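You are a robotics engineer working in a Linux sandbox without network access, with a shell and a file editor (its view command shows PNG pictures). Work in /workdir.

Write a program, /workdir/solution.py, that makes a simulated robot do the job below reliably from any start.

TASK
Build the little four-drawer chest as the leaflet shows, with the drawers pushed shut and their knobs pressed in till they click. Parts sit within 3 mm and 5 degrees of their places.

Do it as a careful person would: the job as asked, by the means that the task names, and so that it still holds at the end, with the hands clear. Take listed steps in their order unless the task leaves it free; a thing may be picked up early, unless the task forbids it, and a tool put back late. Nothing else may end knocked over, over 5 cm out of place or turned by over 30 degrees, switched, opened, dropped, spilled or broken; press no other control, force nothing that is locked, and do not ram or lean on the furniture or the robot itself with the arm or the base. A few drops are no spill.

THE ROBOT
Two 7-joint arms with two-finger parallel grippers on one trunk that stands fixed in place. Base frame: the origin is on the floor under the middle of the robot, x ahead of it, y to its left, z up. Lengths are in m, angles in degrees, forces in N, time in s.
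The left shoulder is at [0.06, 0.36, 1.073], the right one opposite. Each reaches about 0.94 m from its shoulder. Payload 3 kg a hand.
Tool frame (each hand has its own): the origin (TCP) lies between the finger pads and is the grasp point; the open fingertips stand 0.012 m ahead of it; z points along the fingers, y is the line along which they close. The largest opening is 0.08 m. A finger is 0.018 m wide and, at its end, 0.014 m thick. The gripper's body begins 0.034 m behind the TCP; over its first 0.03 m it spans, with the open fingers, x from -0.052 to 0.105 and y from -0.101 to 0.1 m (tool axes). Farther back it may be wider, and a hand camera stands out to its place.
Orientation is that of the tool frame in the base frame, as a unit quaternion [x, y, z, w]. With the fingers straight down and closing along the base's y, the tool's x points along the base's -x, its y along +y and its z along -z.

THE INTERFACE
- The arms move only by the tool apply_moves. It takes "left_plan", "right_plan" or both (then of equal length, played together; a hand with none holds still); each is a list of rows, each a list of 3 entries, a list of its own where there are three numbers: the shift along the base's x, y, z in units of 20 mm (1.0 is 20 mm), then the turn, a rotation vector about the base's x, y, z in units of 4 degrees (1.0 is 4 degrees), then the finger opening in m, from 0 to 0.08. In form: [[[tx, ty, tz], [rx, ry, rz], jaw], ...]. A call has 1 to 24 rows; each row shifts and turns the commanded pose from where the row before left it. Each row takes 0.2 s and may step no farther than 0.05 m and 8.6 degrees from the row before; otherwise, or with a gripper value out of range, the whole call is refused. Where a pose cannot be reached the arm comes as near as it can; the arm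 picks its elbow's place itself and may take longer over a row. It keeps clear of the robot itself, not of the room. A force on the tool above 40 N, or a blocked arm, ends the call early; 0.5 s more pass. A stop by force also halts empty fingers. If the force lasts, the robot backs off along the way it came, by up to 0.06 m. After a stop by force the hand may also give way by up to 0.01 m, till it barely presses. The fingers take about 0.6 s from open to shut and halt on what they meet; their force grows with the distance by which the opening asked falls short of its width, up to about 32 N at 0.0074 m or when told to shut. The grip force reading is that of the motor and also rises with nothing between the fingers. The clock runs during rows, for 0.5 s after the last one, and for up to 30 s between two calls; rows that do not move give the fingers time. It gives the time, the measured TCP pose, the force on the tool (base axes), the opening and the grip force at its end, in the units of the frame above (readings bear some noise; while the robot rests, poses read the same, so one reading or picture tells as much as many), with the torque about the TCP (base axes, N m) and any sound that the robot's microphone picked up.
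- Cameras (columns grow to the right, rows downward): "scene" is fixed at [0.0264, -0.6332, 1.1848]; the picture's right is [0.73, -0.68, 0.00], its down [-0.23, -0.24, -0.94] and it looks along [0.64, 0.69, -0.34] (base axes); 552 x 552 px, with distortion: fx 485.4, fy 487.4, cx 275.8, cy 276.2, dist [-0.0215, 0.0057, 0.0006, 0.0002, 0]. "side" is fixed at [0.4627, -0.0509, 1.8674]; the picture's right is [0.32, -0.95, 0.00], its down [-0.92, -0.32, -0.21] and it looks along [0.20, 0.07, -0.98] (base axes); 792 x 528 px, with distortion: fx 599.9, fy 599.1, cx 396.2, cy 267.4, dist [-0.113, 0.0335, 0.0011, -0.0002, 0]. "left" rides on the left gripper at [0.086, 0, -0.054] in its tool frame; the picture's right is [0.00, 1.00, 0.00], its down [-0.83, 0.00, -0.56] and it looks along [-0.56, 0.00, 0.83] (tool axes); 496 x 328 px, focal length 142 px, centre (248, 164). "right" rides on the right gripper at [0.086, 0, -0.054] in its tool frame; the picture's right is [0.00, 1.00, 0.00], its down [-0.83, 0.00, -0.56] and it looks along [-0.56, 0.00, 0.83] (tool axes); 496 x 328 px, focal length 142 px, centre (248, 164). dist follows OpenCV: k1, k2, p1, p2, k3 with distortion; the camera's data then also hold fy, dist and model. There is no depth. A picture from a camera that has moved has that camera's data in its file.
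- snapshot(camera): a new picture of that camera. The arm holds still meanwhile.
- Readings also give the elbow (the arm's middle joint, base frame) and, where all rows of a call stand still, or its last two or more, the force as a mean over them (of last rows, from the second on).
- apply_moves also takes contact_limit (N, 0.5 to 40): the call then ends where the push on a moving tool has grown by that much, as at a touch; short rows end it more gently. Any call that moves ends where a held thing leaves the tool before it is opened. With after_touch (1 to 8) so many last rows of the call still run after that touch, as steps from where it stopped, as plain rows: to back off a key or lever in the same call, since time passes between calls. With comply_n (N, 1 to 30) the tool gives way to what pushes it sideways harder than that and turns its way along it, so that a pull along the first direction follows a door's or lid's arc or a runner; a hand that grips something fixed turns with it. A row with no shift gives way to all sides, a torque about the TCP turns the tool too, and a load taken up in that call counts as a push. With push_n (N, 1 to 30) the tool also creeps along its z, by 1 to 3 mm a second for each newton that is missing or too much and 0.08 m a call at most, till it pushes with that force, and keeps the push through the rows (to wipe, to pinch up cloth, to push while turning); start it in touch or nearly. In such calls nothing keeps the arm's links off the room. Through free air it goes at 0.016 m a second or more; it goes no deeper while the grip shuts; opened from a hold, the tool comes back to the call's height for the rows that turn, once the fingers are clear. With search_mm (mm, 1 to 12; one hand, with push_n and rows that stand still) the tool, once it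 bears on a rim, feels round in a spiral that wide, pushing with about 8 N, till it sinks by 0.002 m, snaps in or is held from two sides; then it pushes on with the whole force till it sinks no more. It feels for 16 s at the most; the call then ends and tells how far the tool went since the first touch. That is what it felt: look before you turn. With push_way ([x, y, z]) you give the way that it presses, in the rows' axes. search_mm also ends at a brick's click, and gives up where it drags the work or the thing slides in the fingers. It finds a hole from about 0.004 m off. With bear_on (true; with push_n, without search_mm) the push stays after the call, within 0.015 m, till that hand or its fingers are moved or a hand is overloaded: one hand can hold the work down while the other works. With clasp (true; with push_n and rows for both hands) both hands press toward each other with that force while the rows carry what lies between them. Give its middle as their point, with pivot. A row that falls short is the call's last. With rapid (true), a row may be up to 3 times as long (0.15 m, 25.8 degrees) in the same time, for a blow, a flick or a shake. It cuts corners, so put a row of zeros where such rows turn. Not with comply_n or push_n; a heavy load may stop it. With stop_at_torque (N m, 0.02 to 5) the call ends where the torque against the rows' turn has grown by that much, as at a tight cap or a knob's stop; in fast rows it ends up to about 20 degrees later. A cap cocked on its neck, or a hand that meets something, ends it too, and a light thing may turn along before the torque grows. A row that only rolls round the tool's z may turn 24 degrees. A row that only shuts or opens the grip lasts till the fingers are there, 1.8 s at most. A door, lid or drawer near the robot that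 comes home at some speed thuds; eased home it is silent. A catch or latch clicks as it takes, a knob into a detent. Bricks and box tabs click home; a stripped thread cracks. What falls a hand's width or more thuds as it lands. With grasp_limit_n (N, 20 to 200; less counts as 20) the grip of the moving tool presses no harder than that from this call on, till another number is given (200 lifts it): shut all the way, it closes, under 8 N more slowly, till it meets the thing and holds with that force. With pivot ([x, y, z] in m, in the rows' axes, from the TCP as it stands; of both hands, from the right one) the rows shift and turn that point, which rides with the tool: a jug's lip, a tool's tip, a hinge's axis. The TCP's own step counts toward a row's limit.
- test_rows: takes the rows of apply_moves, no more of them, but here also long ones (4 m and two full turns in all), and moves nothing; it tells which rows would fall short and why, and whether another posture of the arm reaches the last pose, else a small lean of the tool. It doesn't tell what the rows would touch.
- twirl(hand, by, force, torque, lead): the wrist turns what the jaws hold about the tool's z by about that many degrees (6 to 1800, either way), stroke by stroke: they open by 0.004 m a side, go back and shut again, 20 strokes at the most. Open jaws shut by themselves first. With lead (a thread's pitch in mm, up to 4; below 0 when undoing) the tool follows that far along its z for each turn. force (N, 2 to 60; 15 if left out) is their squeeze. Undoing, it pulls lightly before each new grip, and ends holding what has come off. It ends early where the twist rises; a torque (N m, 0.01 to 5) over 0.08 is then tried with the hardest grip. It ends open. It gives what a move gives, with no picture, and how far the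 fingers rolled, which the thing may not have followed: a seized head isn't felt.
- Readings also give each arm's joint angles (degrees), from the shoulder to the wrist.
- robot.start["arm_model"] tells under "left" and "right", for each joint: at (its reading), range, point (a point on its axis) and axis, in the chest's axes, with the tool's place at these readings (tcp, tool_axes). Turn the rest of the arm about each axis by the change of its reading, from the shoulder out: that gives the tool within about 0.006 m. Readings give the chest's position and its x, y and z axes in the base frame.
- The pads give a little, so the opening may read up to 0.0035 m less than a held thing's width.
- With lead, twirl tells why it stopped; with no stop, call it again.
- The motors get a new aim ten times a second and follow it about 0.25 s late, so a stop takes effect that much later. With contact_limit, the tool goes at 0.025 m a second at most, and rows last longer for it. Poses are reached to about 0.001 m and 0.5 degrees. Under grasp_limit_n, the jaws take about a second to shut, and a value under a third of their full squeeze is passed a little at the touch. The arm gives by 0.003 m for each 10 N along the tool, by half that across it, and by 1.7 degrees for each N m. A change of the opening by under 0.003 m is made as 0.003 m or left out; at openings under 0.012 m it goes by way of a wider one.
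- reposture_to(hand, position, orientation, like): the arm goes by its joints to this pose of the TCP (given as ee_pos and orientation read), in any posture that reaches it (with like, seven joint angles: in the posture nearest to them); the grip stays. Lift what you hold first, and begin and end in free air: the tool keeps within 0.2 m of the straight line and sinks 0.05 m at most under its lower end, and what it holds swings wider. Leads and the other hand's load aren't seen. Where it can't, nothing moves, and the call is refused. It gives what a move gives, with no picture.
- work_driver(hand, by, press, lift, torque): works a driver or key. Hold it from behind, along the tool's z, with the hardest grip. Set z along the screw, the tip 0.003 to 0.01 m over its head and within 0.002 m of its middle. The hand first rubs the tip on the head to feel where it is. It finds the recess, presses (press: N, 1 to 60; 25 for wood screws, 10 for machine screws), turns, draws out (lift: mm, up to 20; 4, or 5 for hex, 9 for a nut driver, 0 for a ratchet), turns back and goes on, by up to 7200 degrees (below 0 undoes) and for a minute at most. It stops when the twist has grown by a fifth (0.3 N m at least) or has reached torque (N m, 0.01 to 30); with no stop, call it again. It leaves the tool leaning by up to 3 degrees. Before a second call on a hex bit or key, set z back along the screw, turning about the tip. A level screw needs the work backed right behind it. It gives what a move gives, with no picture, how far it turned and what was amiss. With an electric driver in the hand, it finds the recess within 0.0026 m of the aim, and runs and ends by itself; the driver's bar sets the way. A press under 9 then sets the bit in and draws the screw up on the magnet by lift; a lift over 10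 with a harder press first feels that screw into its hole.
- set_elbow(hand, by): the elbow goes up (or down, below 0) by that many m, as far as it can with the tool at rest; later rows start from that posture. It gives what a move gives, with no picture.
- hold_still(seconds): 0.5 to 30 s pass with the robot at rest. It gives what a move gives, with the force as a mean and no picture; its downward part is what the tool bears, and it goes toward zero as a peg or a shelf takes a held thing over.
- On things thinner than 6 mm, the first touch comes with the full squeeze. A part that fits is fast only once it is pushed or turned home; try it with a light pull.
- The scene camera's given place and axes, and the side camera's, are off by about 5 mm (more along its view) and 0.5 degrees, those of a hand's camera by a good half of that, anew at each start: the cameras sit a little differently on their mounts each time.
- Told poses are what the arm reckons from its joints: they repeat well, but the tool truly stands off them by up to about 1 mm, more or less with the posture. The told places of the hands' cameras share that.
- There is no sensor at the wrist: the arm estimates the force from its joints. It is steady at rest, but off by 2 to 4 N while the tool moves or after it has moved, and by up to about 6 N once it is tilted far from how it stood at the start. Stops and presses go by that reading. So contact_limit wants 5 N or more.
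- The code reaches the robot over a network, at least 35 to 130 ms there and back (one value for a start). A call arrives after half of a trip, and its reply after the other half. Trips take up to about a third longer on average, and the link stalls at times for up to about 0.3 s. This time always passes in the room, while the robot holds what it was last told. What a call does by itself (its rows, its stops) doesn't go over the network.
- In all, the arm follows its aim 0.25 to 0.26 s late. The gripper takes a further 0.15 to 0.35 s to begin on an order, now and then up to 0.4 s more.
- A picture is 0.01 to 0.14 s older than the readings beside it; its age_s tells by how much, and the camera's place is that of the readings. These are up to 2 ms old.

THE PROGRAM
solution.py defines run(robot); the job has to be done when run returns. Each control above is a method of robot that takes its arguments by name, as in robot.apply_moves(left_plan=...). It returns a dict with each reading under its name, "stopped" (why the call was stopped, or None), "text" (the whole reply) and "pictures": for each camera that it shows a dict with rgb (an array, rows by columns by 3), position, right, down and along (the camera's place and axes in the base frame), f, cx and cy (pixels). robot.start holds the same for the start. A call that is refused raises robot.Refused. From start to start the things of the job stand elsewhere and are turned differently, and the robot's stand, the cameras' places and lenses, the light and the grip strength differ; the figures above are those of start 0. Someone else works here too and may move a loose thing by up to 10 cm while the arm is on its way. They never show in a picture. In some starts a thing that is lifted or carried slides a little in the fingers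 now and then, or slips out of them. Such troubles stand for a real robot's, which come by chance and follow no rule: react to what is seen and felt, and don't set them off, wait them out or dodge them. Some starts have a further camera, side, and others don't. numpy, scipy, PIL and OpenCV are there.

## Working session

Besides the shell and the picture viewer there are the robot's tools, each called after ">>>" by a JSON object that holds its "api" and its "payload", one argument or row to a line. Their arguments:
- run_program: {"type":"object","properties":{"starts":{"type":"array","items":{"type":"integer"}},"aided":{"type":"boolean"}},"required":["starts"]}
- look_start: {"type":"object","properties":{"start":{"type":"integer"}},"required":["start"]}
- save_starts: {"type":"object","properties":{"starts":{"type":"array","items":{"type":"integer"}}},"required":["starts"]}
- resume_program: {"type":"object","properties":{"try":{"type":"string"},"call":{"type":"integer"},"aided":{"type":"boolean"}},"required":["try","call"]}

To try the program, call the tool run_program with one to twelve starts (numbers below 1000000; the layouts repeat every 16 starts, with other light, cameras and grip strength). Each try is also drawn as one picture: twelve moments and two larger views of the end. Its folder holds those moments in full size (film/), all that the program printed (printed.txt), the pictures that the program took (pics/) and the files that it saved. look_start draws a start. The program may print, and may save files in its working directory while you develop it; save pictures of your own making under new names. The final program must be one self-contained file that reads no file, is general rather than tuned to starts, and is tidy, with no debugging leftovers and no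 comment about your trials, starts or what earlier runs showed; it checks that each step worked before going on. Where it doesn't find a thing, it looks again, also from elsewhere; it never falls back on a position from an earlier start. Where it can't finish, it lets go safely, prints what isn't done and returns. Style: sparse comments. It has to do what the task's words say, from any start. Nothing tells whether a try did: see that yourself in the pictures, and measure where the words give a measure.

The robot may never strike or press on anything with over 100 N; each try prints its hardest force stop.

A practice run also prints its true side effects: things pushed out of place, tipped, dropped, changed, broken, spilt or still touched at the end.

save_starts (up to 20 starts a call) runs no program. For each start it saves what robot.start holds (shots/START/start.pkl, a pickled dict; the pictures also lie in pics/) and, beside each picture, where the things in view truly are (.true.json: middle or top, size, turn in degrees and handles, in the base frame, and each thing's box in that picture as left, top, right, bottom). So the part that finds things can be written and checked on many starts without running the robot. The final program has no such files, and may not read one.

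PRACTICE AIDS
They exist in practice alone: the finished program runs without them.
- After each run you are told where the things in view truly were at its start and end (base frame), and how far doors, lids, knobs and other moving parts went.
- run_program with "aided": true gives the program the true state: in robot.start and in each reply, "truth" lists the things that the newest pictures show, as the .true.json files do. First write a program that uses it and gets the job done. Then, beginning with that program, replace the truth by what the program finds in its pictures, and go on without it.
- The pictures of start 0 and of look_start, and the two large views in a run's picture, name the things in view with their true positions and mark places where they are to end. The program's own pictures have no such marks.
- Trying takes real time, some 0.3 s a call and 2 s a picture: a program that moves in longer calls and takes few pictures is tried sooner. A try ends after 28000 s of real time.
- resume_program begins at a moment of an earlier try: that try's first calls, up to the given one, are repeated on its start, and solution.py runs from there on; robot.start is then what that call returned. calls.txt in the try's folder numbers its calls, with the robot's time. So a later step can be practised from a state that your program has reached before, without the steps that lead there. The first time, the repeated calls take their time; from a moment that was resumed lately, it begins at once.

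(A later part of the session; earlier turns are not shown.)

```bash
cd /workdir && ls && wc -l src/*.py
```

```text
build.py
collect1.py
devlib.py
dv.py
e1.py
e2.py
e3.py
e4.py
e5.py
e6.py
e7.py
e8.py
ed.py
f1.py
f10.py
f11.py
f2.py
f3.py
f4.py
f5.py
f6.py
f7.py
f8.py
f9.py
fallen.pkl
fl.py
g1.py
g10.py
g11.py
g12.py
g13.py
g14.py
g15.py
g16.py
g17.py
g18.py
g19.py
g2.py
g20.py
g21.py
g22.py
g3.py
g4.py
g5.py
g6.py
g7.py
g8.py
g9.py
h1.py
h2.py
h3.py
h4.py
h5.py
h6.py
k1.py
k2.py
k3.py
k4.py
k5.py
k6.py
k7.py
lib.py
m1.py
mall.sh
mk.sh
mock.py
mont.py
msweep.py
mv.py
pics
pv.py
q1.py
q10.py
q11.py
q12.py
q13.py
q14.py
q15.py
q16.py
q2.py
q3.py
q4.py
q5.py
q6.py
q7.py
q8.py
q9.py
r1.py
r2.py
r3.py
r4.py
r5.py
r6.py
rlib.py
runs
shots
solution.py
solution_062.py.txt
src
src_030
src_040
src_043
src_044
src_045
src_046
src_047
src_051
src_060
src_061
src_062
src_071
src_075
start0
t1.py
t10.py
t11.py
t12.py
t13.py
t2.py
t3.py
t4.py
t5.py
t6.py
t7.py
t8.py
t9.py
tab.py
tab2.py
tv.py
u1.py
u10.py
u11.py
u12.py
u13.py
u14.py
u15.py
u2.py
u3.py
u4.py
u5.py
u6.py
u7.py
u8.py
u9.py
v
w1.py
w10.py
w11.py
w12.py
w2.py
w3.py
w4.py
w5.py
w6.py
w7.py
w8.py
w9.py
way.pkl
x0.py
x1.py
x2.py
x3.py
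x4.py
xr.py
    77 src/a_base.py
   132 src/b_shapes.py
    28 src/c_parts.py
   273 src/d_vision.py
   191 src/d_visionb.py
    52 src/e_kin.py
   198 src/f_arm.py
   278 src/g_world.py
   209 src/h_mover.py
   145 src/i_seer.py
   408 src/j_handler.py
   388 src/k_job.py
  2379 total
```

```bash
cd /workdir && cat src/g_world.py
```

```text
# ---------------------------------------------------------------- the bench and what is on it

FACING = turn("z", -90)
GOOD = 0.45
DOWEL_SEATS = [mm(x, 0, 104) for x in (-PITCH, PITCH)]
DRAWER_SEATS = [mm(x, -3.5, z) for z in (22, 73) for x in (-PITCH / 2, PITCH / 2)]
KNOB_SEAT = mm(0, -52, 22)


class Part(Thing):
    """A part of the chest; seat is its pose on the plinth, home its pose on the rack or board that holds it."""

    def __init__(self, name, shape, seat=None, holder=None, home=None):
        super().__init__(name, shape)
        self.seat, self.holder, self.home = seat, holder, home
        self.fitted, self.origin, self.gripped, self.colours = False, None, None, None


class World:
    def __init__(self):
        self.bench, self.leaflet = Thing("bench", BENCH), Thing("leaflet", BENCH)
        self.rack, self.board = rack, board = Thing("rack", RACK), Thing("board", BOARD)
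        self.chest = Part("plinth", PLINTH, np.eye(4))
        self.panels = [Part("left side panel", LEFT_SIDE, mm(-PITCH, 3, 14), rack, mm(-99, -82, 9)),
                       Part("right side panel", RIGHT_SIDE, mm(PITCH, 3, 14), rack, mm(31, -82, 9)),
                       Part("middle panel", MIDDLE, mm(0, -3.5, 14), rack, mm(-34, -85, 9)),
                       Part("back panel", BACK, mm(0, 47.3, 22), rack, mm(106, -70, 9) @ turn("z", 90))]
        self.dowels = [Part("dowel", DOWEL) for _ in DOWEL_SEATS]
        self.top = Part("top", TOP, mm(0, 0, 118))
        self.drawers = [Part("drawer", DRAWER, None, board, mm(x, 47, 9)) for x in COLUMNS]
        self.knobs = [Part("knob", KNOB, None, board, mm(x - 0.6, -79, 18)) for x in COLUMNS]
        self.parts = [self.chest, *self.panels, *self.dowels, self.top, *self.drawers, *self.knobs]
        self.walls = joined([(PLINTH, np.eye(4))] + [(part.shape, part.seat) for part in self.panels])
        self.carcass = joined([(self.walls, np.eye(4)), (TOP, self.top.seat)])

    @property
    def level(self):
        return self.bench.pose[2, 3]

    @property
    def scene(self):
        """Everything with a known pose that can hide something."""
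        return [t for t in [self.rack, self.board] + self.parts if t.pose is not None]

    @property
    def fitted(self):
        return [part for part in self.parts if part.fitted]

    def obstacles(self, *but):
        things = self.scene + [self.bench, self.leaflet]
        return [t for t in things if t.pose is not None and not t.hand and t not in but]

    def ground(self, points):
        """The height of the flat surface under the points."""
        over = [(np.abs(move(inv(t.pose), points)) < t.shape.high)[..., :2].all(-1) for t in (self.rack, self.board)]
        return self.level + 9 * MM * np.any(over, 0)

    def stood(self, pose, shape):
        """The pose raised or lowered till the shape rests on the surface under its middle."""
        return raised(pose, self.ground(move(pose, shape.middle)) - move(pose, shape.points)[:, 2].min())

    def vacant(self, part, pose, margin=-2.5 * MM):
        """Whether the part has room at this pose. Any other part may lie on the chest."""
        core = move(pose, 0.75 * part.shape.points + 0.25 * part.shape.middle)
        return not any(touch(part.shape, pose, t.shape, t.pose, margin)
                       or t in self.parts and t.shape.distance(move(inv(t.pose), core)).min() == 0
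                       for t in self.obstacles(part, self.leaflet, *self.parts * (part is self.chest)))

    def gap_middle(self, x):
        """The bench's y halfway between rack and board at its x, and the side that the rack is on."""
        back, sides = inv(self.bench.pose), []
        for plate in (self.rack, self.board):
            points = move(back @ plate.pose, plate.shape.points)
            points = points[np.abs(points[:, 0] - x) < 0.08]
            sides.append(points[np.abs(points[:, 1]).argmin(), 1])
        return np.mean(sides), np.sign(sides[0] - sides[1])

    def free_places(self, part, rests, plinths=()):
        """Places on level ground where the part, turned like one of the rests, stands well apart. The nearest first."""
        points = np.vstack([move(t.pose, t.shape.points) for t in self.obstacles(part, self.bench, self.leaflet)])
        points = np.vstack([points[points[:, 2] > self.level + 0.012]] + [move(T, PLINTH.points) for T in plinths])
        tree, shape, places = cKDTree(points[:, :2]), part.shape, []
        spots = np.mgrid[0.035:0.2 + 0.1 * (not plinths):0.012, -0.4:0.4:0.012, 0:1].reshape(3, -1).T
        spots = move(self.bench.pose, spots[np.abs(spots[:, 1] - self.gap_middle(0.14)[0]) > 0.145 * bool(plinths)])
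        spots = spots[tree.query(spots[:, :2])[0] > 0.034]
        for p, rest in itertools.product(spots[np.argsort(np.linalg.norm(spots - part.pose[:3, 3], axis=1))], rests):
            T = self.stood(frame(p, rest[:3, :3]) @ frame(-shape.middle), shape)
            plan = move(T, shape.points[::9])
            margin = np.vstack([plan + (a, b, 0) for a in (-0.008, 0.008) for b in (-0.008, 0.008)])
            if (all(np.any(np.greater(apart(T, other), (shape.radius / 2 + 0.017, 1))) for other in places)
                    and tree.query(plan[:, :2])[0].min() > 0.028 and np.ptp(self.ground(margin)) == 0
                    and move(inv(self.bench.pose), plan)[:, 0].min() > 0 and self.vacant(part, raised(T, 0.002), 0)
                    and not any(touch(PLINTH, P, shape, T) for P in plinths)):
                places.append(T)
                yield T
                if len(places) == 8 * len(rests):
                    return

    def attach(self, part, seat):
        """Notes the part as fitted. Those of the carcass become one shape with the plinth."""
        part.seat, part.fitted, part.hand = seat, True, None
        if part.holder is not self.board:
            part.pose = None
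            built = [(p.shape, p.seat) for p in self.fitted if p.holder is not self.board]
            self.chest.shape = joined([(PLINTH, np.eye(4))] + built)
        self.follow_chest()

    def follow_chest(self):
        for part in self.drawers + self.knobs:
            if part.fitted:
                part.pose = self.chest.pose @ part.seat

    def chart(self, views, scene=(), cell=2 * MM):
        return Chart(views, self.bench.pose, (-0.04, 0.42, -0.56, 0.56), cell, scene)

    def best_views(self, views, thing):
        points, others = move(thing.pose, thing.shape.points[::7]), [t for t in self.scene if t is not thing]
        return sorted(views, key=lambda v: -v.sees(points, others).sum() / apart(v.camera, thing.pose)[0] ** 2)[:4]

    def choose(self, views, thing, poses, spread=ON_BENCH, enough=GOOD):
        """Gives the thing the best matching of the poses, or none."""
        outcomes = [(0.0, None)]
        for thing.pose in poses:
            fit(self.best_views(views, thing), {thing: spread}, self.scene)
            outcomes.append((thing.match * thing.count / (thing.count + 15), thing.pose))
        thing.match, thing.pose = max(outcomes, key=lambda o: o[0])
        if thing.match < enough:
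            thing.pose = None
        return thing.pose is not None

    def find_fixtures(self, views):
        """Finds rack and board, each as one shape with the parts that it holds."""
        chart, found = self.chart(views), []
        for plate in (self.rack, self.board):
            stored = [(part.shape, part.home) for part in self.parts if part.holder is plate]
            loaded = Thing(plate.name, joined([(plate.shape, np.eye(4))] + stored, 3))
            places = chart.scan(loaded.shape, np.eye(4), np.arange(-115, -64, 1.5), np.arange(-16, 9, 4) * MM, 2)
            self.choose(views, loaded, [T for _, T in places], sigmas(20, 20, 5, 0, 0, 10), 0.3)
            found.append(loaded)
        if all(loaded.pose is not None for loaded in found):
            self.rack.pose, self.board.pose = (loaded.pose for loaded in found)
            self.set_level((self.rack.pose[2, 3] + self.board.pose[2, 3]) / 2)
            return True

    def set_level(self, z):
        self.bench.pose = at_height(self.bench.pose, z)
        for thing in self.scene:
            thing.pose = self.stood(thing.pose, thing.shape) if thing in self.parts else at_height(thing.pose, z)

    def find_leaflet(self, views):
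        """The leaflet as steps that lean back from its white foot."""
        chart = Chart(views, self.bench.pose, (0.28, 0.46, -0.56, 0.56), 4 * MM, self.scene)
        light = chart.blend(0, lambda picture: picture.min(2, keepdims=True), 0.1)[..., 0]
        white = ndimage.binary_opening(light > 0.75 * np.percentile(light, 96), iterations=2)
        cells = chart.corner + np.argwhere(white & (white.sum(1, keepdims=True) > 25)) * chart.cell
        if len(cells):
            front, y = cells[:, 0].min(), np.median(cells[:, 1])
            boxes = [(front + 0.3 * z, 0.6, y - 0.33, y + 0.33, z, z + 0.03) for z in np.arange(0, 0.3, 0.03)]
            self.leaflet.shape, self.leaflet.pose = Shape(np.array(boxes) / MM, step=12), self.bench.pose

    def find_by_edges(self, views, part):
        places = self.chart(views).scan(part.shape, np.eye(4), np.arange(0, 360, 3), (0, 0.009), 12)
        poses = [T for _, T in sorted(places, key=lambda place: -place[0])
                 if abs(self.ground(T[:3, 3]) - T[2, 3]) < 2 * MM and self.vacant(part, T, -5 * MM)]
        poses = [T @ turn("z", a) for T in poses[:3] for a in (0, 180)]
        poses += [T for T in [part.origin] if T is not None and self.vacant(part, T)]
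        poses = [T for T in poses if part.pose is None or T[:3, 0] @ part.pose[:3, 0] > 0]
        if self.choose(views, part, poses) and part.shape is PLINTH and self.slot_contrast(views) < 0:
            self.choose(views, part, [part.pose @ turn("z", 180)])
        return part.pose is not None

    def find_fallen(self, views, part, last):
        """A dropped part may lie in any way: it is sought by its colour, then fitted by its edges."""
        others, shape = self.obstacles(part, self.leaflet), part.shape
        chart = self.chart([tinted(view, part.colours, others, self.level + 0.024) for view in views], others, 4 * MM)
        free = (T for T in tumbles(chart, shape, last)
                if all(t.shape.holds(move(inv(t.pose) @ T, shape.core)).mean() < 0.2 for t in others))
        poses, outcomes = list(itertools.islice(free, 6)), [(0.0, 0.0, None)]
        for size, kept in ((6, 3), (8, 2), (4, 1), (2, 1)):
            fits = []
            for part.pose in [X for T in poses for X in shape.alike(T) if apart(last, X)[1] < 135]:
                spread = hinged(sigmas(*[size] * 6), frame(-part.pose[:3, :3] @ shape.middle))
                match = locate(self.best_views(views, part), part, spread, self.scene, 2)
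                fits.append((match * part.count ** 0.2 * (1 - apart(last, part.pose)[1] / 800), match, part.pose))
            outcomes += fits
            poses = [T for *_, T in sorted(fits, key=lambda o: -o[0])[:kept]]
        _, part.match, part.pose = max(outcomes, key=lambda o: o[0])
        return part.match > 0.55

    def slot_contrast(self, views):
        """The plinth's slots are darker than its face, so this is below 0 if it is taken the wrong way round."""
        spots = np.array([(x + dx, y + dy, 22) for x, y in ((0, -46.7), (-PITCH, 53.2), (PITCH, 53.2))
                          for dx in (-3, 0, 3) for dy in (-1, 0, 1)]) * MM
        slots, faces = (move(self.chest.pose, spots * (a, a, 1)) for a in (1, -1))
        total = count = 0
        for view in views:
            dark, light = (np.log(view.sample(view.project(p)[None]).mean(2)[0].clip(0) + 5) for p in (slots, faces))
            weight = view.sees(slots + MM * UP, self.scene) * view.sees(faces + MM * UP, self.scene)
            weight = weight / apart(view.camera, self.chest.pose)[0] ** 4
            total, count = total + weight @ (light - dark), count + weight.sum()
        return total / (count + 1e-6)

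    def find_dowel(self, views, dowel):
        """Dowels are too thin for a scan of edges: it takes pale spots with a bright top, and fits the edges there."""
        others = [part for part in self.obstacles(dowel) if part in self.parts]
        chart, outcomes = self.chart(views, others), [(0.075, None)]
        for lift in (0, 0.009):
            body = np.minimum(*(chart.blend(lift + z, paleness) for z in (0.018, 0.028)))
            score = cv2.GaussianBlur(np.sqrt(body * chart.blend(lift + 0.03, glint)), (0, 0), 1)
            score -= np.maximum(*(cv2.morphologyEx(score, cv2.MORPH_OPEN, np.ones(n)) for n in ((1, 13), (13, 1))))
            score -= 2 * ndimage.median_filter(score, 15)
            for cell in peaks(score, 7, 20):
                dowel.pose = frame(chart.points(cell, lift)[0])
                room = min(part.shape.distance(move(inv(part.pose) @ dowel.pose, DOWEL.middle / 2)) for part in others)
                grounds = self.ground(move(dowel.pose, DOWEL.points[::6]))
                if score[tuple(cell)] > 0.09 and room > 5 * MM and np.abs(grounds - dowel.pose[2, 3]).min() < 2 * MM:
                    locate(self.best_views(views, dowel), dowel, sigmas(6, 6, 0, 0, 0, 0), self.scene)
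                    worth = score[tuple(cell)] * dowel.match * dowel.count / (dowel.count + 15)
                    if self.vacant(dowel, raised(dowel.pose, 4 * MM), -1.5 * MM):
                        outcomes.append((worth, dowel.pose))
        dowel.match, dowel.pose = max(outcomes, key=lambda o: o[0])
        return dowel.pose is not None

    def blots(self, views, part, rest, feature, yaws):
        """Places (score, pose), the best first, where the plan of a part that lies as rest tells shows the feature."""
        chart = self.chart(views, [thing for thing in self.obstacles(part) if thing in self.parts])
        solids, height, found = part.shape.solids, move(rest, part.shape.middle)[2], []
        grid = np.mgrid[-22:22.1:0.5, -22:22.1:0.5, 0:1].reshape(3, -1).T * MM + height * UP
        for lift in (0, 0.009):
            shown, scores = chart.blend(lift + height, feature)[..., 0], []
            for yaw in yaws:
                spots = move(inv(turn("z", yaw) @ rest), grid)[:, None]
                plan = ((spots > solids[..., 0]) & (spots < solids[..., 1])).all(2).any(1).reshape(89, 89)
                plan = cv2.GaussianBlur(plan.astype(np.float32), (0, 0), 2)[::4, ::4]
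                rim = cv2.dilate(plan, np.ones((7, 7))) - plan
                scores.append(cv2.filter2D(shown, -1, plan / plan.sum() - rim / rim.sum()))
            best = np.max(scores, 0)
            for i, j in peaks(best, 9, 12):
                pose = chart.place((i, j), lift, yaws[np.argmax([score[i, j] for score in scores])]) @ rest
                ground = self.ground(move(pose, part.shape.middle))
                if abs(ground - self.level - lift) < 2 * MM and self.vacant(part, pose):
                    found.append((best[i, j], pose))
        return sorted(found, key=lambda place: -place[0])

    def find_knob(self, views, knob):
        """Knobs shine too much for a scan of edges: it takes what has the colour of brass."""
        places = self.blots(views, knob, mm(0, 0, 9), brassiness, np.arange(0, 360, 7.5))
        knob.match, knob.pose = max(places + [(0.1, None)], key=lambda place: place[0])

    def find(self, views, part):
        last = part.pose
        {DOWEL: self.find_dowel, KNOB: self.find_knob}.get(part.shape, self.find_by_edges)(views, part)
        standing = part.match, part.pose
        if part.origin is not None and part.colours is not None and part.match < 0.75:
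            if not self.find_fallen(views, part, last) or part.match < standing[0] + 0.08:
                part.match, part.pose = standing
        return part.pose is not None

    def take_stock(self, views, eyes):
        """Finds the parts, then refines them together with the cameras. Returns those not found."""
        stored = [part for part in self.parts if part.holder]
        for part in stored:
            part.pose = part.holder.pose @ part.home
        for part in (self.chest, self.top):
            self.find_by_edges(views, part)
        for lift in (2, 2, 0):
            free = {thing: sigmas(2, 2, lift, 0, 0, 1) for thing in self.scene}
            fit(views, free | {eye: sigmas(1, 1, 1, 0.3, 0.3, 0.3) for eye in eyes}, reaches=(2, 1.2))
            sunk = [p.pose[2, 3] - self.stood(p.pose, p.shape)[2, 3] for p in self.scene if p in self.parts]
            self.set_level((self.rack.pose[2, 3] + self.board.pose[2, 3]) / 2 + np.median(sunk))
        for part in self.panels + self.drawers + [self.top] * (self.top.pose is not None):
            part.colours = palette(views, part, self.obstacles(part))
        for dowel in self.dowels:
            self.find_dowel(views, dowel)
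        self.find_leaflet(views)
        return [part for part in self.parts if part.pose is None]
```

```bash
cd /workdir && cat src/j_handler.py
```

```text
# ---------------------------------------------------------------- picking up and putting down

# The tool's pose in the part's frame, the opening to come with, the width read when it is held,
# and how far off the middle the open fingers come down.
Grip = namedtuple("Grip", "pose jaw width aside", defaults=[0])
Carry = namedtuple("Carry", "part grip way risk")
FRONT_TILT = 47


def grips(point, headings, tilts, jaw, width, flip=False):
    return [Grip(tool_at(np.array(point) * MM, heading, tilt, flip), jaw * MM, width * MM)
            for tilt in tilts for heading in headings]


def fingertip(T, jaw=0.0):
    """The lowest point of the fingers, or the middle of their lowest edge."""
    x, y = -np.sign(T[2, :2]) * (np.abs(T[2, :2]) > 0.1)
    return move(T, (0.009 * x, (0.0145 + jaw / 2) * y, 0.0124))


def on_tips(T, jaw=0.0):
    """The tool pose that has the lowest point of its fingers where T has its origin."""
    return shifted(T, T[:3, 3] - fingertip(T, jaw))


def pinch(point, side, heading, tilt, flip, width):
    """The fingers' very tips on a narrow thing, coming from one side along the part's x."""
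    tool = mm(*point) @ turn("y", 90 * side) @ on_tips(tool_at((0, 0, 0), heading, tilt, flip))
    return Grip(tool, (width + 14) * MM, width * MM)


PANEL_GRIPS = grips((0, 0, 90), (90, -90), (0, 15, 28), 32, 12)
BACK_GRIPS = [grip for x in (-34, 34) for grip in grips((x, 0, 87.5), (0, 180), (0, 12), 22, 6)]
# A dowel has to lie along the whole pad, or it tilts when it is pressed. By its head it can only be moved aside.
DOWEL_GRIPS = [grip._replace(pose=grip.pose @ mm(x, 0, 0)) for tilt, x in ((0, 0), (20, 0), (0, 4), (0, -4), (36, 0))
               for grip in grips((0, 0, 22), range(0, 360, 30), (tilt,), 24, 7)]
HEAD_GRIPS = [grip._replace(pose=raised(grip.pose, 9 * MM)) for grip in DOWEL_GRIPS]
TOP_GRIPS = grips((0, 0, 33), (0, 180), (0, 20, 35), 40, 14)
DRAWER_GRIPS = [grip._replace(aside=aside * MM) for jaw, aside in ((59, 0), (59, 1.2), (59, -1.2), (57, 0))
                for grip in grips((0, -43.5, 41), (90,), (FRONT_TILT,), jaw, 54, True)]
KNOB_GRIPS = grips((0, -11, 11), (90,), (FRONT_TILT,), 30, 16.5, True)
SHIFTING_GRIPS = {DOWEL: DOWEL_GRIPS + HEAD_GRIPS,
                  DRAWER: grips((0, -42, 44), (0, 180), (0, 15), 26, 9),
                  KNOB: grips((0, -6.7, 8.5), (90, -90), (0,), 30, 16.5) + grips((0, 0, 8), (0, 180), (0, 15), 38, 25.4)
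                  + grips((0, -6.7, 10.5), (90, -90), (20,), 30, 16.5)}
# A lying panel is lifted by one end of its rib; the other hand then takes it by the other end of its top edge.
RIB_GRIPS = [pinch((7.1 * side, -30 * end, 56.5), side, 90 * end, tilt, flip, 5)
             for tilt in (12, 0, 28) for flip in (False, True) for end in (1, -1) for side in (1, -1)]
END_GRIPS = [grip for flip in (False, True) for end in (1, -1)
             for grip in grips((0, -25 * end, 90), (90 * end,), (15, 28), 32, 12, flip)]
# Offsets in mm at which a held part feels for its opening: along the finger pads, and across them.
PECKS = [(0, 0), (1.6, 0), (-1.6, 0), (0, 1.3), (0, -1.3), (3.2, 0), (-3.2, 0), (4.8, 0), (-4.8, 0)]
# Two ways into a slot: mm toward its side and its end, then the panel's roll, pitch and yaw.
SLOT_WAYS = [[(-3, -3, 7, 5, 0), (3.5, -3, 7, 5, 0), (3.5, -3, 2, 5, 0), (1, -3, 0, 5, 0), (0, 4, 0, 5, 0),
              (0, 4, 0, 2, 0), (0, 2, 0, 0, 0), (0, 1, 0, -1, 0)],
             [(-3, -3, 8, 1.5, 0), (-3, 4, 8, 1.5, 0), (-3, 4, 8, 0, 0), (3.5, 4, 8, 0, 0), (3.5, 3, 6, 0, 1),
              (3.5, 3, 4, 0, -1), (2, 1, 0, -1, 0)]]


def backed(T, height):
    """The tool drawn back along its fingers till it is so much higher."""
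    return shifted(T, T[:3, 2] * height / T[2, 2])


def taking(part, grip):
    return part.pose @ grip.pose @ frame((0, grip.aside, 0))


def safest_first(options):
    """Puts off the options with little room for the fingers, and even more those that have failed before."""
    later = []
    for option in options:
        if option[2].risk:
            later.append(option)
        else:
            yield option
    yield from sorted(later, key=lambda option: option[2].risk)


def lifted(take):
    """Where the tool takes a thing first: up, and a hand that leans far also back, from under what overhangs it."""
    return backed(raised(take, 0.012), 0.03 * (take[2, 2] > -0.72))


def leaning(corner, roll, pitch):
    """A panel's lean that makes one corner of its foot the lowest point."""
    side, end = np.sign(corner[:2])
    return frame(corner) @ turn("y", side * roll) @ turn("x", -end * pitch) @ frame(-corner)


def misfit(shape, T, seat):
    """How far the lower part of a shape is from its seat, as a share of what is allowed."""
    points = shape.points[shape.points[:, 2] < 0.02]
    return np.abs((move(T, points) - move(seat, points)) / (0.003, 0.003, 0.0025)).max()


class Handler(Seer):
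    def __init__(self, robot):
        super().__init__(robot)
        self.misses = []

    def carries(self, parts, grips, ref, way):
        """Options for taking one of the parts along the way, a list of its poses in the frame of ref."""
        for part, grip in itertools.product(parts, grips):
            take, put = taking(part, grip), [ref.pose @ X @ grip.pose for X in way]
            top = max(take[2, 3] + part.shape.high[2] + 0.03, put[0][2, 3])
            across = [at_height(lifted(take), top), at_height(put[0], top)]
            poses = [backed(take, 0.045), take, lifted(take), *across, *put]
            fetching = sampled([take, poses[0], raised(poses[0], 0.08), *poses[:4]], 0.015, 9)
            for arm in self.nearest_arms(take, put[-1]):
                things, others = self.obstacles(arm), self.obstacles(arm, part)
                if (arm is not self.steadying and in_range(arm, poses) and clear(fetching, grip.jaw, things)
                        and clear(sampled(poses[4:], 0.015, 9), grip.jaw, others)):
                    tight = part.shape is DOWEL and not clear(fetching[:4], grip.jaw, others, 3 * MM)
                    failed = sum(apart(take, T)[0] < 2 * MM and abs(take[:3, 1] @ T[:3, 1]) > 0.99 for T in self.misses)
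                    yield arm, poses, Carry(part, grip, way, tight + 2 * failed)

    def fetch(self, options):
        """Picks up the part of the first option that works; returns the arm and the way for it, or None."""
        option = self.choose(safest_first(options))
        if option:
            arm, _, carry = option
            self.grasp(arm, carry.part, carry.grip)
            return arm, carry.way

    def approach(self, arm, part, grip):
        """Brings the open fingers to just over the part, as the hand's camera sees it."""
        take, planned = functools.partial(taking, part, grip), part.pose
        hover = move(part.pose, part.shape.points)[:, 2].max() - take()[2, 3] + 0.022
        arm.jaw = grip.jaw
        self.travel(arm, backed(take(), max(hover + 0.02, 0.045)))
        if part.shape is DOWEL:
            self.sight_dowel(arm, part, backed(take(), hover))
            return arm.go(backed(take(), hover - 0.006), pace=0.02)
        sideways = self.side_views(arm, part) if part.shape is BACK else []  # it is taken edge on
        for _ in range(4):
            moved = self.sight(arm.look(), part, earlier=sideways)
            if np.any(np.greater(apart(planned, part.pose), (0.012, 8))):
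                raise Trouble(f"the {part.name} has been moved")
            if moved < 1.5 * MM and arm.pose[2, 3] < take()[2, 3] + hover + 0.01:
                break
            arm.go(backed(take(), hover), pace=0.02)

    def grasp(self, arm, part, grip):
        self.approach(arm, part, grip)
        take = taking(part, grip)
        if arm.feel(between(arm.aim, take)[:3]) and arm.pose[2, 3] > take[2, 3] + 2.5 * MM:
            self.misses.append(take)
            raise Trouble(f"the fingers met something on their way to the {part.name}", part)
        for tries_left in (1, 0):
            arm.grip(0)
            arm.rest()
            excess = arm.width - grip.width
            if abs(excess) < 3 * MM:
                break
            arm.grip(grip.jaw)
            if excess < 0 or not tries_left:
                self.misses.append(take)
                raise Trouble(f"the fingers missed the {part.name}", part)
            arm.shift(UP * 2 * MM)  # they may have shut on its holder
        arm.grip_used, arm.held, part.origin = grip, part, part.pose
        offset = (inv(arm.pose) @ take)[:3, 3] * (1, 0, 1)
        part.pose = part.gripped = shifted(inv(grip.pose), offset)
        part.hand = arm.hand
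        if arm.other.held:
            giver, arm.other.held = arm.other, None
            giver.grip(giver.grip_used.jaw)
            giver.shift(-giver.pose[:3, 2] * 0.1)
        taken = arm.aim
        arm.go(raised(taken, 0.012), lifted(taken), pace=0.008)

    def release(self, arm, away):
        part, arm.held = arm.held, None
        part.pose, part.hand = arm.pose @ part.pose, None
        arm.grip(arm.grip_used.jaw)
        arm.rest(1)
        arm.shift(away, 0.01)

    def tool_for(self, arm, pose):
        return pose @ inv(arm.held.pose)

    def short(self, arm, pose, way):
        """How far the held part still has to go along the way to get to a pose."""
        return between(arm.pose @ arm.held.pose, pose)[:3] @ way

    def advance(self, arm, pose, limit=6):
        """Moves the held part to a pose, by the hand's true lean, unless it touches something first."""
        reached = frame(arm.aim[:3, 3], arm.pose[:3, :3]) @ arm.held.pose
        return arm.feel(between(reached, pose)[:3], limit)

    def observe(self, arm, ref):
        """Measures the held part and the chest in one picture."""
        view, chest = arm.look(), self.world.chest
        if arm.held.shape is BACK:
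            self.back_has_shifted(arm)
        self.sight_held(view, arm.held)
        if arm.held.shape is DRAWER and (arm.grip_used.pose @ arm.held.pose)[2, 3] < -6 * MM:
            raise Trouble("the drawer has slid to the fingertips")
        if arm.held is not self.world.top and self.sight(view, chest, 0.4) > 0.012:  # the top hides it
            raise Trouble("the chest has been moved")
        if ref is not chest:
            ref.pose, play = chest.pose @ ref.seat, 1.5 if ref.shape is DOWEL_HOLE else 0.7  # a side panel may lean
            fit([view], {ref: sigmas(play, 0.7, 0, 0, 0, 0.5, chest.pose[:3, :3])}, self.world.scene, (2, 1.2))

    def align(self, arm, ref, X, standoff=None):
        """Brings the held part to X in the frame of ref, as the hand's camera sees the two."""
        for look in range(4):
            self.observe(arm, ref)
            goal = self.tool_for(arm, ref.pose @ X)
            off, angle = apart(arm.aim, goal)
            if look and off < MM and angle < 0.4:
                break
            if standoff is not None and (off > 4 * MM or angle > 2):
                arm.go(self.tool_for(arm, ref.pose @ standoff), pace=0.008)
            arm.go(goal, pace=0.008)

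    def enter(self, arm, goal, way, depth, sunk, firm=True):
        """Gets the held part to sink so far into an opening of this depth before the goal; feels for it if need be."""
        aside, start = arm.pose[:3, 1], depth + 0.003
        across, inside = unit(np.cross(aside, way)), depth - sunk
        for a, b in PECKS:
            offset = (a * across + b * aside) * MM
            if not self.advance(arm, shifted(goal, offset - way * start)):
                self.advance(arm, shifted(goal, offset - way * max(depth - 0.022, -0.004)))
            if firm and self.short(arm, goal, way) > inside:
                arm.press(way, 9, 3)
            if self.short(arm, goal, way) < inside:
                arm.held.pose = arm.held.gripped = shifted(arm.held.pose, -offset @ arm.pose[:3, :3])
                return True
            start = self.short(arm, goal, way) + 0.003
            arm.shift(-way * 0.01)  # half of it only takes the push off
        if firm:
            self.advance(arm, shifted(goal, -way * inside))
            arm.press(way, 9, 2, search_mm=3)
        return self.short(arm, goal, way) < inside

    def seen_in(self, arm, seat):
        self.observe(arm, self.world.chest)
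        return misfit(arm.held.shape, arm.pose @ arm.held.pose, self.world.chest.pose @ seat) < 1

    def into_slot(self, arm, seat, corner, ways):
        """Dips a corner of the leaning panel into its slot, slides it to the slot's end and side, and rights it."""
        goal, (side, end) = self.world.chest.pose @ seat, np.sign(corner[:2])
        poses = [goal @ mm(side * x, end * y, 7) @ turn("z", yaw) @ leaning(corner, roll, pitch)
                 for x, y, roll, pitch, yaw in next(ways) + [(0, 0, 0, 0, 0)]]
        arm.go(self.tool_for(arm, raised(poses[0], 0.008)), pace=0.008)
        self.advance(arm, raised(poses[0], -0.005), 5)
        tools = sampled([self.tool_for(arm, T) for T in poses], 0.002, 1)
        arm.play([between(A, B) for A, B in zip(tools, tools[1:])], push_n=6, push_way=[0, 0, -1])
        arm.press(-UP, 12, 3)
        return -1.8 * MM < self.short(arm, goal, -UP) < 2.4 * MM or self.seen_in(arm, seat)

    def into_grooves(self, arm, seat):
        """Slides the back down without force. With a corner beside its groove it swings in the fingers."""
        goal = self.world.chest.pose @ seat
        if self.enter(arm, goal, -UP, 0.096, 0.014, firm=False) and not self.back_has_shifted(arm):
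            arm.feel(-UP * (self.short(arm, goal, -UP) + 0.004), 9)
        if self.short(arm, goal, -UP) < 0.014:
            arm.press(-UP, 12, 3)
            return True

    def onto_dowels(self, arm, seat):
        """A top that is on its dowels is not lifted again, as that would lift the sides too."""
        goal = self.world.chest.pose @ seat
        entered = self.enter(arm, goal, -UP, 0.016, 0.004)
        if entered and self.short(arm, goal, -UP) > 2 * MM:
            arm.feel(-UP * (self.short(arm, goal, -UP) + 0.004), 12)
        arm.press(-UP, 12, 3)
        return self.short(arm, goal, -UP) < 0.012 or self.seen_in(arm, seat)

    def into_hole(self, arm, goal, depth):
        """Sinks the held dowel into its hole, feeling round for it if need be. One that has slid down touches early."""
        if not self.advance(arm, raised(goal, depth + 0.003)):
            self.advance(arm, raised(goal, 0.006))
        rim = max(depth, self.short(arm, goal, -UP))
        for force, options in ((12, {}), (9, {"search_mm": 3}), (15, {})):
            if self.short(arm, goal, -UP) > rim - 0.005:
                arm.press(-UP, force, 3, **options)
        return self.short(arm, goal, -UP) < rim - 0.0035

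    def lower(self, arm, seat, depth, insert):
        """Aligns the held part over its seat on the chest, which it enters so far above it, and has it inserted."""
        part, chest = arm.held, self.world.chest
        for _ in range(3):
            self.align(arm, chest, raised(seat, depth + 0.01))
            goal = chest.pose @ seat
            if insert(arm, seat):
                return self.leave_seated(arm, seat, goal, self.short(arm, goal, -UP) > 2 * MM)
            arm.shift(UP * (depth + 0.017 - self.short(arm, goal, -UP)), 0.006)
        raise Trouble(f"the {part.name} does not go into its seat", chest)

    def leave_seated(self, arm, seat, goal, high):
        part = arm.held
        self.release(arm, UP * 0.043)
        if high:
            self.tamp(arm, part, goal)
        self.world.attach(part, seat)
        self.sight(arm.look(), self.world.chest, 0.35)

    def tamp(self, arm, part, goal):
        """Pushes a part down to the goal with the shut fingertips, which also feel whether it is there."""
        head = move(goal, (0, 0, part.shape.high[2]))

        def proud():
            return fingertip(arm.pose)[2] - head[2]

        arm.grip(0)
        self.try_travel(arm, tool_at(head + UP * (0.04 + max(0, between(goal, part.pose)[2])), yaw_of(arm.aim) + 180))
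        arm.go(shifted(arm.aim, (head - fingertip(arm.aim)) * (1, 1, 0)), pace=0.015)
        arm.feel(-UP * (proud() + 0.003))
        arm.press(-UP, 12, 5)
        if proud() > 1.2 * MM:
            arm.press(-UP, 30, 8, bear_on=True)
            for _ in range(15):
                before = proud()
                arm.call("hold_still", seconds=6)
                if before - proud() < 0.2 * MM:
                    break
        left = proud()
        arm.shift(UP * 0.048, 0.008)
        if abs(left) > 5 * MM:
            raise Trouble(f"the {part.name} is not in its seat", part)
        if left > 3 * MM:
            print(f"The {part.name} stands {left / MM:.0f} mm proud of its place.")

    def set_down(self, arm, pose, height=0.018):
        """Sets the held part down by feel, from so high over its place."""
        part = arm.held
        self.travel(arm, self.tool_for(arm, raised(pose, height)))
        self.sight_held(arm.look(), part)
        arm.go(self.tool_for(arm, raised(pose, height)), pace=0.008)
        arm.feel(-UP * (height + 0.008), 5)
        self.release(arm, -arm.pose[:3, 2] * 0.04)
        part.pose = pose
        self.sight(arm.look(), part)

    def put_back(self, arm):
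        """Returns what the hand holds to where it was taken, else sets it down on what is below."""
        part = arm.held
        for alone, height in itertools.product((False, True), (0.06, 0.03, 0.09)):
            if alone:
                self.leave_chest()
            if self.route(arm, self.tool_for(arm, raised(part.origin, height))):
                return self.set_down(arm, part.origin, height)
        arm.feel(-UP * (move(arm.pose @ part.pose, part.shape.points)[:, 2].min() - self.world.level + 0.005), 5)
        self.release(arm, UP * 0.04)
        raise Trouble(f"the {part.name} could not be put back", part)

    def let_go(self, arm):
        """Frees the hand of what it holds, or draws it back from what it is close to."""
        if arm.held:
            self.put_back(arm)
        elif arm is not self.steadying and not clear([arm.pose], arm.width, self.obstacles(arm), 0.004):
            arm.shift(-arm.pose[:3, 2] * 0.04, 0.01)

    def relocate(self, part, places):
        """Sets the part down at the first of the places that an arm can take it to."""
        bench = self.world.bench
        for T in places:
            way = [inv(bench.pose) @ X for X in (raised(T, 0.015), T)]
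            taken = self.fetch(self.carries([part], SHIFTING_GRIPS[part.shape], bench, way))
            if taken:
                self.set_down(taken[0], T)
                return True

    def receipts(self, giver, tool, pose, part, ways):
        """Options for the other hand to take a panel at this pose, off the giver's tool, along one of the ways."""
        for grip, way in ways:
            take = pose @ grip.pose
            poses = [backed(take, 0.065), take] + [self.world.chest.pose @ X @ grip.pose for X in way]
            if take[2, 2] < -0.4 and clear(sampled(poses[:2], 0.02, 9), grip.jaw, [hand_at(tool, 0.02)], 0.008):
                yield giver.other, poses, Carry(part, grip, way, 0)

    def offers(self, part, ways):
        """Options for lifting a panel by its rib to where the other hand can take it."""
        bench, y = self.world.bench, self.world.gap_middle(0.1)[0]
        for yaw, lean, grip, hand in itertools.product((0, 35, -35, 70, -70), (45, 60), RIB_GRIPS, (1, -1)):
            side = np.sign(grip.pose[0, 3])
            X = flat(0.08, y, 0.17, 90 * hand * side + yaw) @ turn("y", -side * lean)
            ribbed = np.isclose((side * part.shape.points[:, 0]).max(), 12 * MM)
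            for arm, poses, carry in self.carries([part] * int(ribbed), [grip], bench, [X]):
                onward = self.receipts(arm, poses[-1], bench.pose @ X, part, ways)
                if arm.hand == HANDS[hand < 0] and any(self.postures(taker, way) for taker, way, _ in onward):
                    yield arm, poses, carry

    def hand_over(self, part, ways):
        """Gets a lying panel into a hand by its top edge; returns what fetch does."""
        taken = self.fetch(self.offers(part, ways))
        if not taken:
            return None
        giver, (X,) = taken
        self.travel(giver, self.tool_for(giver, self.world.bench.pose @ X))
        self.sight_held(giver.look(), part)
        held, origin = part.pose, part.origin
        part.pose, part.hand, self.steadying = giver.pose @ held, None, giver
        try:
            taken = self.fetch(self.receipts(giver, giver.pose, part.pose, part, ways))
        finally:
            self.steadying = None
            part.origin = origin if giver.held else part.holder.pose @ part.home
            if giver.held:
                part.pose, part.hand = held, giver.hand
        if not taken:
            raise Trouble(f"the other hand cannot take the {part.name}")
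        self.retire(giver)
        return taken
```

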